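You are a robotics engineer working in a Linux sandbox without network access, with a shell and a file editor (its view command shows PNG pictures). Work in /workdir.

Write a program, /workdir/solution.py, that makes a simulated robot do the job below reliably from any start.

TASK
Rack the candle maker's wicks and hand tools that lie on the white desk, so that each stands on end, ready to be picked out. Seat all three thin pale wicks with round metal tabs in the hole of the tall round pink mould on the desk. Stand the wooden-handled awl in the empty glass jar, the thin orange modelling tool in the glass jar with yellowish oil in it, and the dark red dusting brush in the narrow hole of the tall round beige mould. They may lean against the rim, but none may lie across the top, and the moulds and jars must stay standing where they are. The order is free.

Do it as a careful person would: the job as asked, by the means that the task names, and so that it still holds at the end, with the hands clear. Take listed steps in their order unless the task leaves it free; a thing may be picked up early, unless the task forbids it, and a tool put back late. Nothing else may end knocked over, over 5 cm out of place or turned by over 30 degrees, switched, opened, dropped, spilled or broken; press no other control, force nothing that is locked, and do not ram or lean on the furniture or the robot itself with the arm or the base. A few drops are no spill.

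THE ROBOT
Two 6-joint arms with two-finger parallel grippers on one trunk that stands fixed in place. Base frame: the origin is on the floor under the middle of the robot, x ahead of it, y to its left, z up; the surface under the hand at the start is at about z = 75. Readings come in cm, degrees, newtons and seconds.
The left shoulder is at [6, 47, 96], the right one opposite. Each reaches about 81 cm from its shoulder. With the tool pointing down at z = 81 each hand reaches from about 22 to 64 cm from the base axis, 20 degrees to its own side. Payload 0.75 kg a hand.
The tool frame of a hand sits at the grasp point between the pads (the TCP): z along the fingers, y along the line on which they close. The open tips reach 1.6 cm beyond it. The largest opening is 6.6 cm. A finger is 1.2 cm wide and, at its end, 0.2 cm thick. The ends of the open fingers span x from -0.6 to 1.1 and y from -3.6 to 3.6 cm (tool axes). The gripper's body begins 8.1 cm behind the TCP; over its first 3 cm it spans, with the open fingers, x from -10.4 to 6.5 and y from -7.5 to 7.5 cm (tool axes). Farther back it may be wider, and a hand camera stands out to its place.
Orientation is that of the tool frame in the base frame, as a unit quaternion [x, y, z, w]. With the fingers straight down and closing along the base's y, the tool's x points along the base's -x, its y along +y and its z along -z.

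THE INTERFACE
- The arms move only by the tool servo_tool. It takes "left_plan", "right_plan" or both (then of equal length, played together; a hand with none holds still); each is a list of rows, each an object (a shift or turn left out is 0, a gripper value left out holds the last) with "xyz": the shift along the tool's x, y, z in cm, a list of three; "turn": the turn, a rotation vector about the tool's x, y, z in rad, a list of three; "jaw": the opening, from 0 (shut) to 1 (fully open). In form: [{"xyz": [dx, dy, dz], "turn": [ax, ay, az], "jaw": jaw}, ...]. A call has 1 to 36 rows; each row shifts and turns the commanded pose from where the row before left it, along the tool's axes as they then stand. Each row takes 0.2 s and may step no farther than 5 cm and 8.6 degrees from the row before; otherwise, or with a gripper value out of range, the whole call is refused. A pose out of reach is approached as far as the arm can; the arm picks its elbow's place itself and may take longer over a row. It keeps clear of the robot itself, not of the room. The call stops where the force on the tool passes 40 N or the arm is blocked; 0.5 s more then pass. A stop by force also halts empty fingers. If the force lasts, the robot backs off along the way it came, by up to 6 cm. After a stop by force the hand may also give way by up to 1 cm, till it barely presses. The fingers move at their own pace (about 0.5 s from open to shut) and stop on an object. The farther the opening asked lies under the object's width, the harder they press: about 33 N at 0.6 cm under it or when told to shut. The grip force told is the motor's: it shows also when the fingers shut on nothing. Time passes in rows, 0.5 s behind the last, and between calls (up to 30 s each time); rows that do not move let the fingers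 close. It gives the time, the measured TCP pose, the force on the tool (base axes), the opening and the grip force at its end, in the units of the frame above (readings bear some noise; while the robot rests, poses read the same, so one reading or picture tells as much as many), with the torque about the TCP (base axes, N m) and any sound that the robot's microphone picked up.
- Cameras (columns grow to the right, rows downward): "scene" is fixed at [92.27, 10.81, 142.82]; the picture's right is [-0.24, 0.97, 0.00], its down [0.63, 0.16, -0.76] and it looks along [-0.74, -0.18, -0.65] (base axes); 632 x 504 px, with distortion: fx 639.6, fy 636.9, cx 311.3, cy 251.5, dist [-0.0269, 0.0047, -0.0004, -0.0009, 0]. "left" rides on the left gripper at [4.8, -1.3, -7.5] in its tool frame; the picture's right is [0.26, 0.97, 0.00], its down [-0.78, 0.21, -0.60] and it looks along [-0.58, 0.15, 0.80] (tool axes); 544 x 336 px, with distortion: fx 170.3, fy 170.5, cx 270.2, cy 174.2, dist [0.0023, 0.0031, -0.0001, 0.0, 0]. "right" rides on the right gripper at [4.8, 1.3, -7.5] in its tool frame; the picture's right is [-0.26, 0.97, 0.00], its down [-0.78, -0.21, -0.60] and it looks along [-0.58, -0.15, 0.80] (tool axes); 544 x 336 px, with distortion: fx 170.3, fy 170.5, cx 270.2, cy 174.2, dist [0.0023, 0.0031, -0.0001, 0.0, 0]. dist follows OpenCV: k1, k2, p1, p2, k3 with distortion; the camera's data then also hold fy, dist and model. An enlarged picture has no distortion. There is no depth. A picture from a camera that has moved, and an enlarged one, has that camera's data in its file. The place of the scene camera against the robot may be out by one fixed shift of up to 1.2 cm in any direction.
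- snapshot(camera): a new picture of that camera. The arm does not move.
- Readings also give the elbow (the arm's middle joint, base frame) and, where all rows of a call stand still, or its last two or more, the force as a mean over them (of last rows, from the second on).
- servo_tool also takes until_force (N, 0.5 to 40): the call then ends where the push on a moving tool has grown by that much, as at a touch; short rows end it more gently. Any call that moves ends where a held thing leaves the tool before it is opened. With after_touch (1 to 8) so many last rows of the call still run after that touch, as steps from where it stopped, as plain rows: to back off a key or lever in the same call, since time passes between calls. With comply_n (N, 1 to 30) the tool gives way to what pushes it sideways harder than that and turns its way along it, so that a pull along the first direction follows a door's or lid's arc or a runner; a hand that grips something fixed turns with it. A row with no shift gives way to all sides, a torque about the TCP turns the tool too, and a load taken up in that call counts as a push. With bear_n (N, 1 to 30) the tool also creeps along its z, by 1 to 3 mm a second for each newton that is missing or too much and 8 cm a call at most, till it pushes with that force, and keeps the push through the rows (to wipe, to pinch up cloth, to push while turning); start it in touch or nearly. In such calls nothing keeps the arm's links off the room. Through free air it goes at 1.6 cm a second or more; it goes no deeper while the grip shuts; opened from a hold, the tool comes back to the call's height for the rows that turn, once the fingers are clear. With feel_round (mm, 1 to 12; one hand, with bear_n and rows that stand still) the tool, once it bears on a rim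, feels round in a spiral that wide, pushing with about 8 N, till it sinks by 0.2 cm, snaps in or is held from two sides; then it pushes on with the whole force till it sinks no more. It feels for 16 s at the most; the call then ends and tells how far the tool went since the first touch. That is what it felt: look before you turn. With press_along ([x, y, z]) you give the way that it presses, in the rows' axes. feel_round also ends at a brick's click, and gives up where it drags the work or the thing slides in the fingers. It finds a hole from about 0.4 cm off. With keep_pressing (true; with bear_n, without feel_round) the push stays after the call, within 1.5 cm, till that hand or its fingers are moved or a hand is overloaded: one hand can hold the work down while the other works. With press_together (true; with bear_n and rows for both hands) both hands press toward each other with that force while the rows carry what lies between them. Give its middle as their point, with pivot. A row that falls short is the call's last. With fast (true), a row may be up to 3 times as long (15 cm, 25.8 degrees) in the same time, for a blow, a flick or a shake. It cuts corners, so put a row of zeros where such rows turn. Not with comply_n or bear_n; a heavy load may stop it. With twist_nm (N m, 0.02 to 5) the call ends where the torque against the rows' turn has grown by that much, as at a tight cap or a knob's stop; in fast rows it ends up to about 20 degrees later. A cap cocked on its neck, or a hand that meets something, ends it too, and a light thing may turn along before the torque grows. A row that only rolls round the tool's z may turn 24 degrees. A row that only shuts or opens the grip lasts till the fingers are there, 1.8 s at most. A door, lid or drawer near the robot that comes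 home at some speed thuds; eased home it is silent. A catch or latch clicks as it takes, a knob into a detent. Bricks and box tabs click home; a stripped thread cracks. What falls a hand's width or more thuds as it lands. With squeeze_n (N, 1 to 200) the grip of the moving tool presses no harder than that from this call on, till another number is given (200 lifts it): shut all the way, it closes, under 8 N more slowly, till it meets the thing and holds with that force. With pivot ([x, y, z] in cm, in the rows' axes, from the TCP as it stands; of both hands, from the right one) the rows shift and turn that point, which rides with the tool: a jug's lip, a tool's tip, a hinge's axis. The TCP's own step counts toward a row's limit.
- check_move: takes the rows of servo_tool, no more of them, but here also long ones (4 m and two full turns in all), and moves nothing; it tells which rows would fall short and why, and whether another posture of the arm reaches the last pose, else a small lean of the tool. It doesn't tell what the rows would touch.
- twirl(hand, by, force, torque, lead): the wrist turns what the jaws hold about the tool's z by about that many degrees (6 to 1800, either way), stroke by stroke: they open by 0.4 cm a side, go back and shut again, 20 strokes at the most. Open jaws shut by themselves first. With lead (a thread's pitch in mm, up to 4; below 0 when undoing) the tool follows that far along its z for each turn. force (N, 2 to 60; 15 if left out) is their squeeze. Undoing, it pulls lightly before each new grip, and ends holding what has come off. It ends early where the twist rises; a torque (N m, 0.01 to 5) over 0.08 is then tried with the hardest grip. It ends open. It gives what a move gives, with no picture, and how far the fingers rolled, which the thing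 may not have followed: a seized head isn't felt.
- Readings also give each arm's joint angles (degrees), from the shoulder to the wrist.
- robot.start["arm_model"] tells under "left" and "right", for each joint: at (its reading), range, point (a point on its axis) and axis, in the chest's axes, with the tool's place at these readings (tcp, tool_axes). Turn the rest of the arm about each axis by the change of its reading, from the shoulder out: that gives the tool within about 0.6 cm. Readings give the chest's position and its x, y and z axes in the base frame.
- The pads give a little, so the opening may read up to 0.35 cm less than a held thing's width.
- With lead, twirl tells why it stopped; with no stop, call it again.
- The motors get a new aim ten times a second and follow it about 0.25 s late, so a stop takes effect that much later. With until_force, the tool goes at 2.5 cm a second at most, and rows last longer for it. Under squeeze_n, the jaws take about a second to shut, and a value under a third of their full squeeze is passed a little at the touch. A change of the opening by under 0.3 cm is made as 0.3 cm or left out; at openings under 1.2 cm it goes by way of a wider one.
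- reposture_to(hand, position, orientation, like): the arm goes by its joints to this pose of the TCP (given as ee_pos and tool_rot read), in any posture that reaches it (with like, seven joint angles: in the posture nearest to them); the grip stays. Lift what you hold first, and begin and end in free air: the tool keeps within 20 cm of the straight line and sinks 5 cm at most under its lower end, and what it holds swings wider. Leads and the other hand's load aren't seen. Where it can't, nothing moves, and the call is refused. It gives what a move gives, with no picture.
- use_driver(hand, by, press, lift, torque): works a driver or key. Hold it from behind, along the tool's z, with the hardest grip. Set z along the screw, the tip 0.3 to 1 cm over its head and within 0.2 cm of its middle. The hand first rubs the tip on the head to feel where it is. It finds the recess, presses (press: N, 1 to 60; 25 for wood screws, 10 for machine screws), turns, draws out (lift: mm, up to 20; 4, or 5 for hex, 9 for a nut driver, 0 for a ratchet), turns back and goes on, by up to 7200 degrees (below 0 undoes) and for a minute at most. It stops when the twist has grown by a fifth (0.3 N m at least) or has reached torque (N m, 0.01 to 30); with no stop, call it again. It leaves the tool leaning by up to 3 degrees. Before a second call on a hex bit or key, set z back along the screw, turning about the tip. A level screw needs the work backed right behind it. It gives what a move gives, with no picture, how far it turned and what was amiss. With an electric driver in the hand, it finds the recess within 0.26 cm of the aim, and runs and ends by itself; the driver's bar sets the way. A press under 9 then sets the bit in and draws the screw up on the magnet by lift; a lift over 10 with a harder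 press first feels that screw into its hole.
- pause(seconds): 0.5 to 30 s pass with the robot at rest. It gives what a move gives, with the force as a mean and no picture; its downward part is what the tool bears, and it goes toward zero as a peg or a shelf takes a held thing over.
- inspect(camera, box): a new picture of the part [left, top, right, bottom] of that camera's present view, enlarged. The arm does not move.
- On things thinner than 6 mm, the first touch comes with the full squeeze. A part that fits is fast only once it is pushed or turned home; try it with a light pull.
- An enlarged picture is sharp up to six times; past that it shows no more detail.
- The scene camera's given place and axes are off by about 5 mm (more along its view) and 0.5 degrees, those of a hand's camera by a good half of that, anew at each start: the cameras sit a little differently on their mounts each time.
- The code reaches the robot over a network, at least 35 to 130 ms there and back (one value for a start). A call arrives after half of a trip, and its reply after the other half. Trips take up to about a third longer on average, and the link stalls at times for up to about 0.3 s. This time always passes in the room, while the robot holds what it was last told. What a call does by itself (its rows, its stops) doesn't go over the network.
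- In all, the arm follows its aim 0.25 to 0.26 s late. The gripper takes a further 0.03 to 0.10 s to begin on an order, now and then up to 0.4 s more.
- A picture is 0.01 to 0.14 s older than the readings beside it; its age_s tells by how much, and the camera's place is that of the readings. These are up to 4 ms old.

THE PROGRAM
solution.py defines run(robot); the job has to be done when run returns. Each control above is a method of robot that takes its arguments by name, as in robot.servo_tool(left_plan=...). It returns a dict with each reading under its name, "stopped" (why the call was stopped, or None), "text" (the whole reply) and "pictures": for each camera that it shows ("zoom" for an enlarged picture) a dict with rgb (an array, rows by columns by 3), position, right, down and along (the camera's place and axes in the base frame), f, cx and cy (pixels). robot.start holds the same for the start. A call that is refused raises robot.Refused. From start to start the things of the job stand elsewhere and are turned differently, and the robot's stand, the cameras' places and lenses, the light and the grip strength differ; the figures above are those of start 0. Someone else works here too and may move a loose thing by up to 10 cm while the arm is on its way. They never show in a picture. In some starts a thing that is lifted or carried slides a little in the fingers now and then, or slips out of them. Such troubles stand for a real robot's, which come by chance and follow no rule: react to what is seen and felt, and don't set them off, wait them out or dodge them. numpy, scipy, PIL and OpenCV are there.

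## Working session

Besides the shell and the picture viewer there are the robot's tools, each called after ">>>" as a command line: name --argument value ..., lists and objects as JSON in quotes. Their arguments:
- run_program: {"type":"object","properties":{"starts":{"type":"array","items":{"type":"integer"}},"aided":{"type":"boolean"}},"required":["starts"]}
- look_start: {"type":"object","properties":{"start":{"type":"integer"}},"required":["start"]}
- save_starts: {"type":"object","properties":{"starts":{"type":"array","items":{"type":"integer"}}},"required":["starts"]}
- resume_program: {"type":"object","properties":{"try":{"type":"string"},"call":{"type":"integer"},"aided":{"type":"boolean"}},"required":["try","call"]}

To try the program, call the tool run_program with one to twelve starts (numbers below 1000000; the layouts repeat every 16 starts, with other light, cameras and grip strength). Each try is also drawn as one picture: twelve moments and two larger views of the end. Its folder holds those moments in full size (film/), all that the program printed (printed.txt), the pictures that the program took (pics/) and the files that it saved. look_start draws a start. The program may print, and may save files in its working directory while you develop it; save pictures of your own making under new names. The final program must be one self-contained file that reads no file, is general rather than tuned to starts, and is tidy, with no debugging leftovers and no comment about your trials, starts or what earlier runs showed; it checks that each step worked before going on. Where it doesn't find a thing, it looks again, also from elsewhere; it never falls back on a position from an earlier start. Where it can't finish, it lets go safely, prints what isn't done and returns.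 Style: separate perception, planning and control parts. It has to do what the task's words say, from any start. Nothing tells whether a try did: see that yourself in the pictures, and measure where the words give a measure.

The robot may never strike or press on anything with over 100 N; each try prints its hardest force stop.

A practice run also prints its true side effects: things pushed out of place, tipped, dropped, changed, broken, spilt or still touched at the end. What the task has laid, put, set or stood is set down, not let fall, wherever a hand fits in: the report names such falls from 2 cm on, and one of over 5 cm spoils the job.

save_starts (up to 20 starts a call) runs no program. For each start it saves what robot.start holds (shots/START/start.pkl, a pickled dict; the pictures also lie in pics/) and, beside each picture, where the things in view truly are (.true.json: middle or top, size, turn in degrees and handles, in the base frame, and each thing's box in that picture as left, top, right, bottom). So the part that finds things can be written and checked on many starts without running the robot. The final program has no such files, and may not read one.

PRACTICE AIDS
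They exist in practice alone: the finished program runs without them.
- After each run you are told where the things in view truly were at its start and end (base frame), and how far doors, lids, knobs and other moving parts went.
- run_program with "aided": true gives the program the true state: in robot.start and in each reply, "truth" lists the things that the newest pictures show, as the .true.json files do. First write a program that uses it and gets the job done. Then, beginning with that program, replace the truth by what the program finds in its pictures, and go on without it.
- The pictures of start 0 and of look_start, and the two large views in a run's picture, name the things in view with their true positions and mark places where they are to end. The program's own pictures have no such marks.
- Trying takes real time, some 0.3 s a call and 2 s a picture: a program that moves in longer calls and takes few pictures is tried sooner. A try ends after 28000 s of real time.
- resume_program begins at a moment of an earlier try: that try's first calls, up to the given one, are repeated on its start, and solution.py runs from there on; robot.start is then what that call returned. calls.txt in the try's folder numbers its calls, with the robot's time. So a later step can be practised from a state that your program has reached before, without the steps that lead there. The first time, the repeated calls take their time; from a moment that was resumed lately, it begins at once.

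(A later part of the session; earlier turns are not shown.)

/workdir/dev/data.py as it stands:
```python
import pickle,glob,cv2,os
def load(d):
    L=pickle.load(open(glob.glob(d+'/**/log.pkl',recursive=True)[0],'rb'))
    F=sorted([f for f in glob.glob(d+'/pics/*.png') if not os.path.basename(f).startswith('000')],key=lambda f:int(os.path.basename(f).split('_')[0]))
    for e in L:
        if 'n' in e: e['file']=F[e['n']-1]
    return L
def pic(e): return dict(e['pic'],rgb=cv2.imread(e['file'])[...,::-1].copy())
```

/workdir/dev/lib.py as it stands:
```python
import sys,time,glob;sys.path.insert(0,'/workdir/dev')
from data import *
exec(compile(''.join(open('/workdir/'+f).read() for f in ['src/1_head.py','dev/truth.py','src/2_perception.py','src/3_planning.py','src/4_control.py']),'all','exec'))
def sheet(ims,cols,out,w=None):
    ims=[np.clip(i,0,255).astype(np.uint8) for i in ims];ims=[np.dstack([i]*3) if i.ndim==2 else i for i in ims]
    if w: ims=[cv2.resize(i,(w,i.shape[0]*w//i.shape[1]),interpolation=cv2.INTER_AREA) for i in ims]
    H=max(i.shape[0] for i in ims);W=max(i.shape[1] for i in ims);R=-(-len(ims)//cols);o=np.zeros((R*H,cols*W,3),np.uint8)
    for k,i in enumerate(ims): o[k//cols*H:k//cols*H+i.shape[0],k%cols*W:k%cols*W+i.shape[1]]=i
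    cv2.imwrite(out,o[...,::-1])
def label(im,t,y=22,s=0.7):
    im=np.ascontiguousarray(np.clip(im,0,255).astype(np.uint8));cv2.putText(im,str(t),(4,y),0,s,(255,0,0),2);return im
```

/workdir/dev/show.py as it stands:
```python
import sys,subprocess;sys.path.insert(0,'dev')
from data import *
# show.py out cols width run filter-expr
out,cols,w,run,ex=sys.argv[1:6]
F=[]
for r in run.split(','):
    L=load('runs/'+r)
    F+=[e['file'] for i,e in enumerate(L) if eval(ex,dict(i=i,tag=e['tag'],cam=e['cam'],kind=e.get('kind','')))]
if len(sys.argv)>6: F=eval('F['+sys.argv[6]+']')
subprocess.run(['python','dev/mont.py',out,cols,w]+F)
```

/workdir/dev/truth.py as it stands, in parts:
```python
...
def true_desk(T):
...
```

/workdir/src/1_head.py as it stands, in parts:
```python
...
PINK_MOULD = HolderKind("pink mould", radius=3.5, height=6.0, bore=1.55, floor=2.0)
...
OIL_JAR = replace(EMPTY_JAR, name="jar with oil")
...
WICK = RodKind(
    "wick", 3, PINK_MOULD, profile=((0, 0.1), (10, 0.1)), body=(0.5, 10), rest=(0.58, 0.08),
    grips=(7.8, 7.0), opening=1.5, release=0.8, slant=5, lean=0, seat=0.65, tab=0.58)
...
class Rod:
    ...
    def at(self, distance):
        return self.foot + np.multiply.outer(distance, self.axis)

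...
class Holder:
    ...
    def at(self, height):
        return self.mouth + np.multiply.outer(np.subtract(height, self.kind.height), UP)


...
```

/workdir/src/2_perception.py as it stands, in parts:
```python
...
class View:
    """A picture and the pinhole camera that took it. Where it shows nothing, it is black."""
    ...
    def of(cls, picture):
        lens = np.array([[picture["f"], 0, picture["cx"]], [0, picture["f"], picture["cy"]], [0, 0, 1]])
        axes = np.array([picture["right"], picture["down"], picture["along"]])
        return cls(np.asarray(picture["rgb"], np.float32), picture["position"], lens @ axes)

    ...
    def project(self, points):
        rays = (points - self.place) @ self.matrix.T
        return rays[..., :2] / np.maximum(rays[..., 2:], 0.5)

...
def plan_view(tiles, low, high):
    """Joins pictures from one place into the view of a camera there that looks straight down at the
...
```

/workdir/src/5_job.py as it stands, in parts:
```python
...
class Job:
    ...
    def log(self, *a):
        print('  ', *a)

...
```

View /workdir/tmp/a.png

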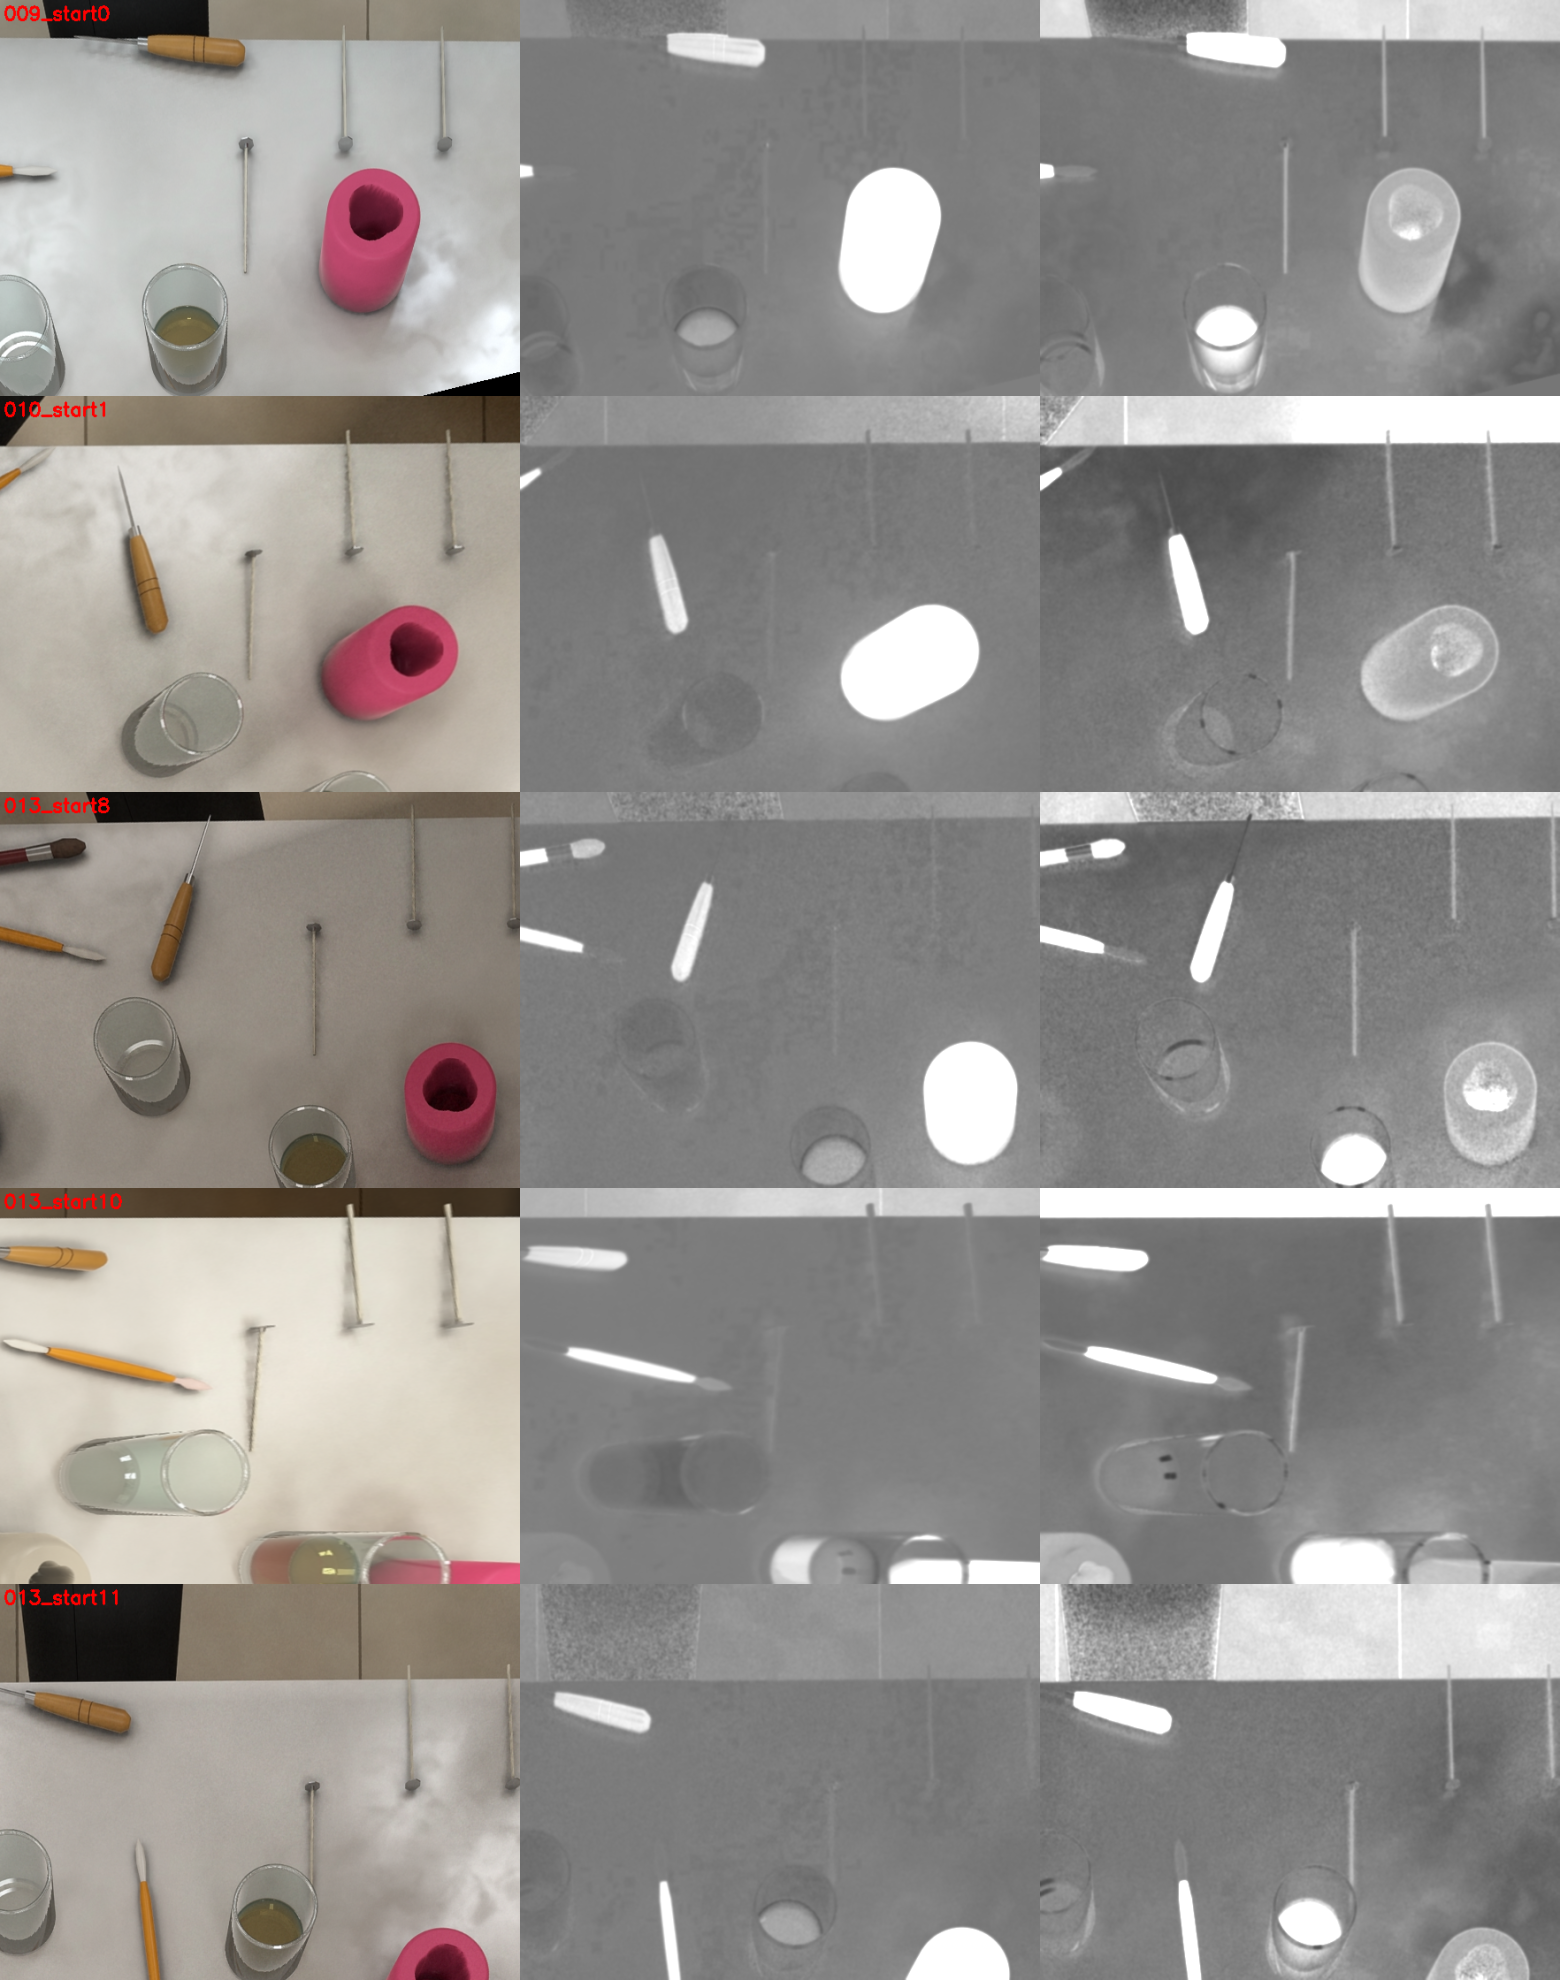

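```bash
cd /workdir; cat > tmp/t.py <<'E'
import sys;sys.path.insert(0,'dev')
from lib import *
from collections import defaultdict
R=['009_start0','010_start1','013_start2','009_start3','010_start4','010_start5']+['013_start%d'%i for i in range(6,17)]
S=defaultdict(list);ims=[]
for r in R:
    L=load('runs/'+r);d=true_desk(L[0]['truth'])
    groups=[('scene',[View.of(pic(e)) for e in L if e['tag']=='tile6'])]+[('hand',[View.of(pic(e))]) for e in L if e['tag']=='over']
    for cam,T in groups:
        if cam=='hand' and r in R[6:9]: ims.append(T[0].rgb)
        v=plan_view(T,(23,-50),(60,40))
        g=np.log(cv2.GaussianBlur(v.rgb,(0,0),1.0)+8);ok=v.rgb.min(2)>0.6*np.percentile(v.rgb.min(2),90);g-=np.median(g[ok],0)
        F=np.dstack([g.mean(2),g[...,0]-g[...,1],g[...,1]-g[...,2],g.max(2)])
        m=(np.hypot(F[...,1],F[...,2])>0.3)&(F[...,3]>-1.3)
        n,lab,st,ce=cv2.connectedComponentsWithStats(cv2.erode(m.astype(np.uint8),np.ones((5,5),np.uint8)))
        for name,p in [(x.kind.name,x.at(np.mean(x.kind.body))) for x in d.lying if x.kind is not WICK]+[(k.name,d.holders[k].at(3.2)) for k in(PINK_MOULD,OIL_JAR)]:
            k=np.argmin(np.linalg.norm(ce-v.project(p),axis=1)+1e3*(st[:,4]<300)+1e3*(np.arange(n)==0))
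            if np.linalg.norm(ce[k]-v.project(p))<35: S[name,cam].append(np.median(F[lab==k],0))
        if cam=='hand': S['black',cam].append(np.percentile(F[(F[...,3]<-0.7)&(v.rgb.max(2)>3)],90,0))
for k,v in sorted(S.items()): v=np.array(v);print(k,len(v),v.min(0),np.median(v,0),v.max(0))
sheet(ims,4,'tmp/a.png',480)
E
python tmp/t.py
```

```text
('awl', 'hand') 17 [-0.65  0.24  0.44 -0.3 ] [-0.51  0.26  0.48 -0.17] [-0.45  0.28  0.5  -0.12]
('awl', 'scene') 11 [-0.67  0.26  0.48 -0.29] [-0.56  0.27  0.49 -0.21] [-0.51  0.3   0.54 -0.14]
('black', 'hand') 48 [-1.49  0.02  0.04 -1.47] [-1.29  0.06  0.07 -1.27] [-1.06  0.11  0.1  -0.99]
('brush', 'hand') 9 [-1.01  0.44 -0.06 -0.67] [-0.93  0.52 -0.04 -0.59] [-0.9   0.6  -0.03 -0.58]
('brush', 'scene') 15 [-1.24  0.47 -0.06 -0.87] [-0.92  0.57 -0.05 -0.55] [-0.8   0.64 -0.04 -0.4 ]
('jar with oil', 'hand') 11 [-0.75  0.08  0.35 -0.55] [-0.7   0.1   0.36 -0.51] [-0.61  0.11  0.37 -0.42]
('jar with oil', 'scene') 12 [-0.78  0.09  0.35 -0.58] [-0.72  0.1   0.36 -0.53] [-0.62  0.12  0.38 -0.44]
('modelling tool', 'hand') 20 [-0.62  0.31  0.6  -0.14] [-0.44  0.33  0.75  0.03] [-0.39  0.35  0.82  0.06]
('modelling tool', 'scene') 15 [-0.71  0.36  0.8  -0.13] [-0.55  0.37  0.89 -0.  ] [-0.52  0.39  1.03  0.02]
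('pink mould', 'hand') 29 [-0.79  0.82 -0.39 -0.32] [-0.6   0.87 -0.36 -0.15] [-0.41  0.9  -0.33  0.04]
('pink mould', 'scene') 16 [-0.72  0.85 -0.39 -0.23] [-0.55  0.88 -0.38 -0.09] [-0.42  0.91 -0.35  0.02]
```

View /workdir/tmp/a.png

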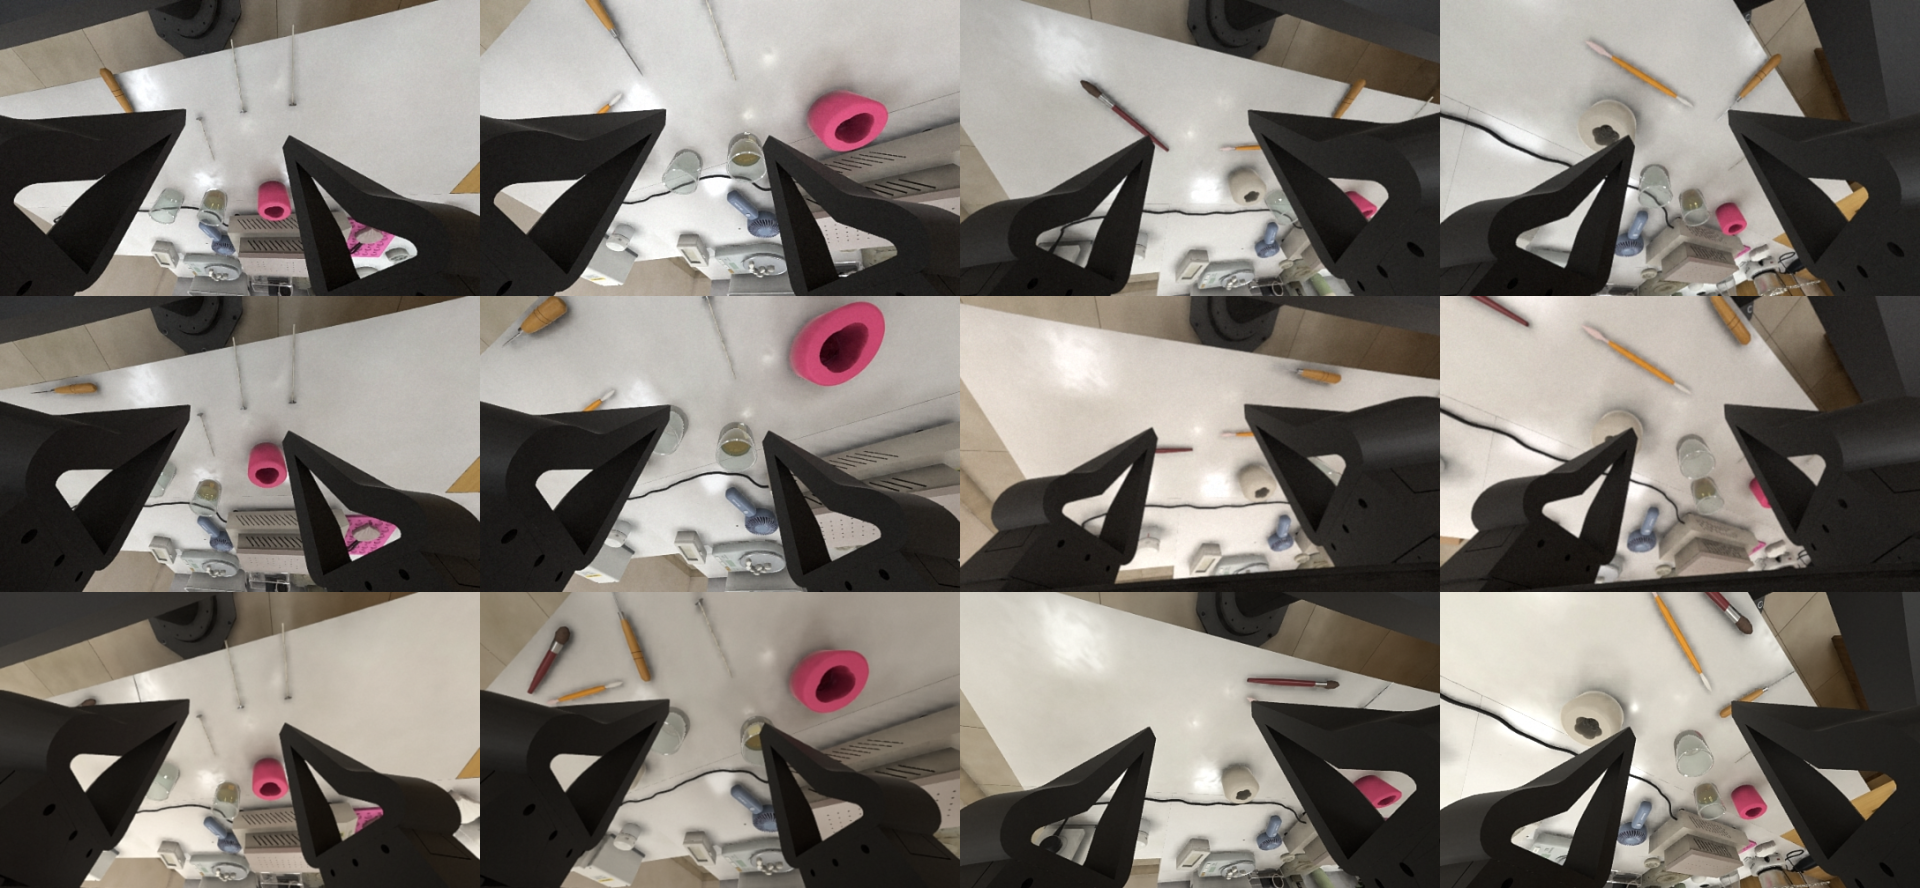

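```bash
cd /workdir; cat > tmp/t.py <<'E'
import sys;sys.path.insert(0,'dev')
from lib import *
def cmp(w,z):
    H=w.matrix@np.linalg.inv(z.matrix);a=cv2.warpPerspective(z.rgb,H,tuple(w.size));m=a.min(2)>60
    return np.median(a[m]/np.maximum(w.rgb[m],1),0)
for r in ['013_start6','013_start10']:
    L=load('runs/'+r);w=[View.of(pic(e)) for e in L if e['tag']=='full'][0]
    print(*[cmp(w,View.of(pic(e))) for e in L if e['tag']=='tile6'][:6])
    for i,e in enumerate(L):
        if e['tag']=='over': print(*[cmp(View.of(pic(e)),View.of(pic(z))) for z in L[i+1:i+5]])
E
python tmp/t.py; python dev/show.py tmp/a.png 4 480 010_start4,009_start3 "tag=='close'" ":20"
```

```text
[1.07 1.07 1.07] [0.98 0.98 0.98] [0.9 0.9 0.9] [0.91 0.92 0.91] [0.99 0.99 0.99] [0.9  0.89 0.89]
[0.8 0.8 0.8] [0.93 0.93 0.93] [0.9  0.9  0.89] [0.9 0.9 0.9]
[0.76 0.76 0.76] [0.84 0.84 0.84] [0.85 0.85 0.85] [0.86 0.86 0.86]
[0.95 0.95 0.95] [0.82 0.82 0.82] [0.86 0.86 0.86] [0.82 0.82 0.82]
[0.95 0.95 0.95] [0.9 0.9 0.9] [0.79 0.79 0.79] [0.81 0.8  0.8 ]
[2.1  2.11 2.12] [1.66 1.66 1.68] [1.29 1.3  1.3 ] [1.23 1.24 1.26] [1.22 1.24 1.25] [1.23 1.24 1.25]
[1.25 1.25 1.26] [1.24 1.25 1.25] [1.17 1.18 1.19] [1.25 1.26 1.27]
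[1.07 1.07 1.07] [1.11 1.11 1.11] [1.38 1.39 1.4 ] [1.24 1.25 1.26]
[1.02 1.02 1.02] [1.13 1.14 1.14] [1.22 1.23 1.25] [1.17 1.18 1.2 ]
[1.03 1.03 1.03] [1.13 1.14 1.15] [1.03 1.04 1.04] [1.26 1.27 1.28]
```

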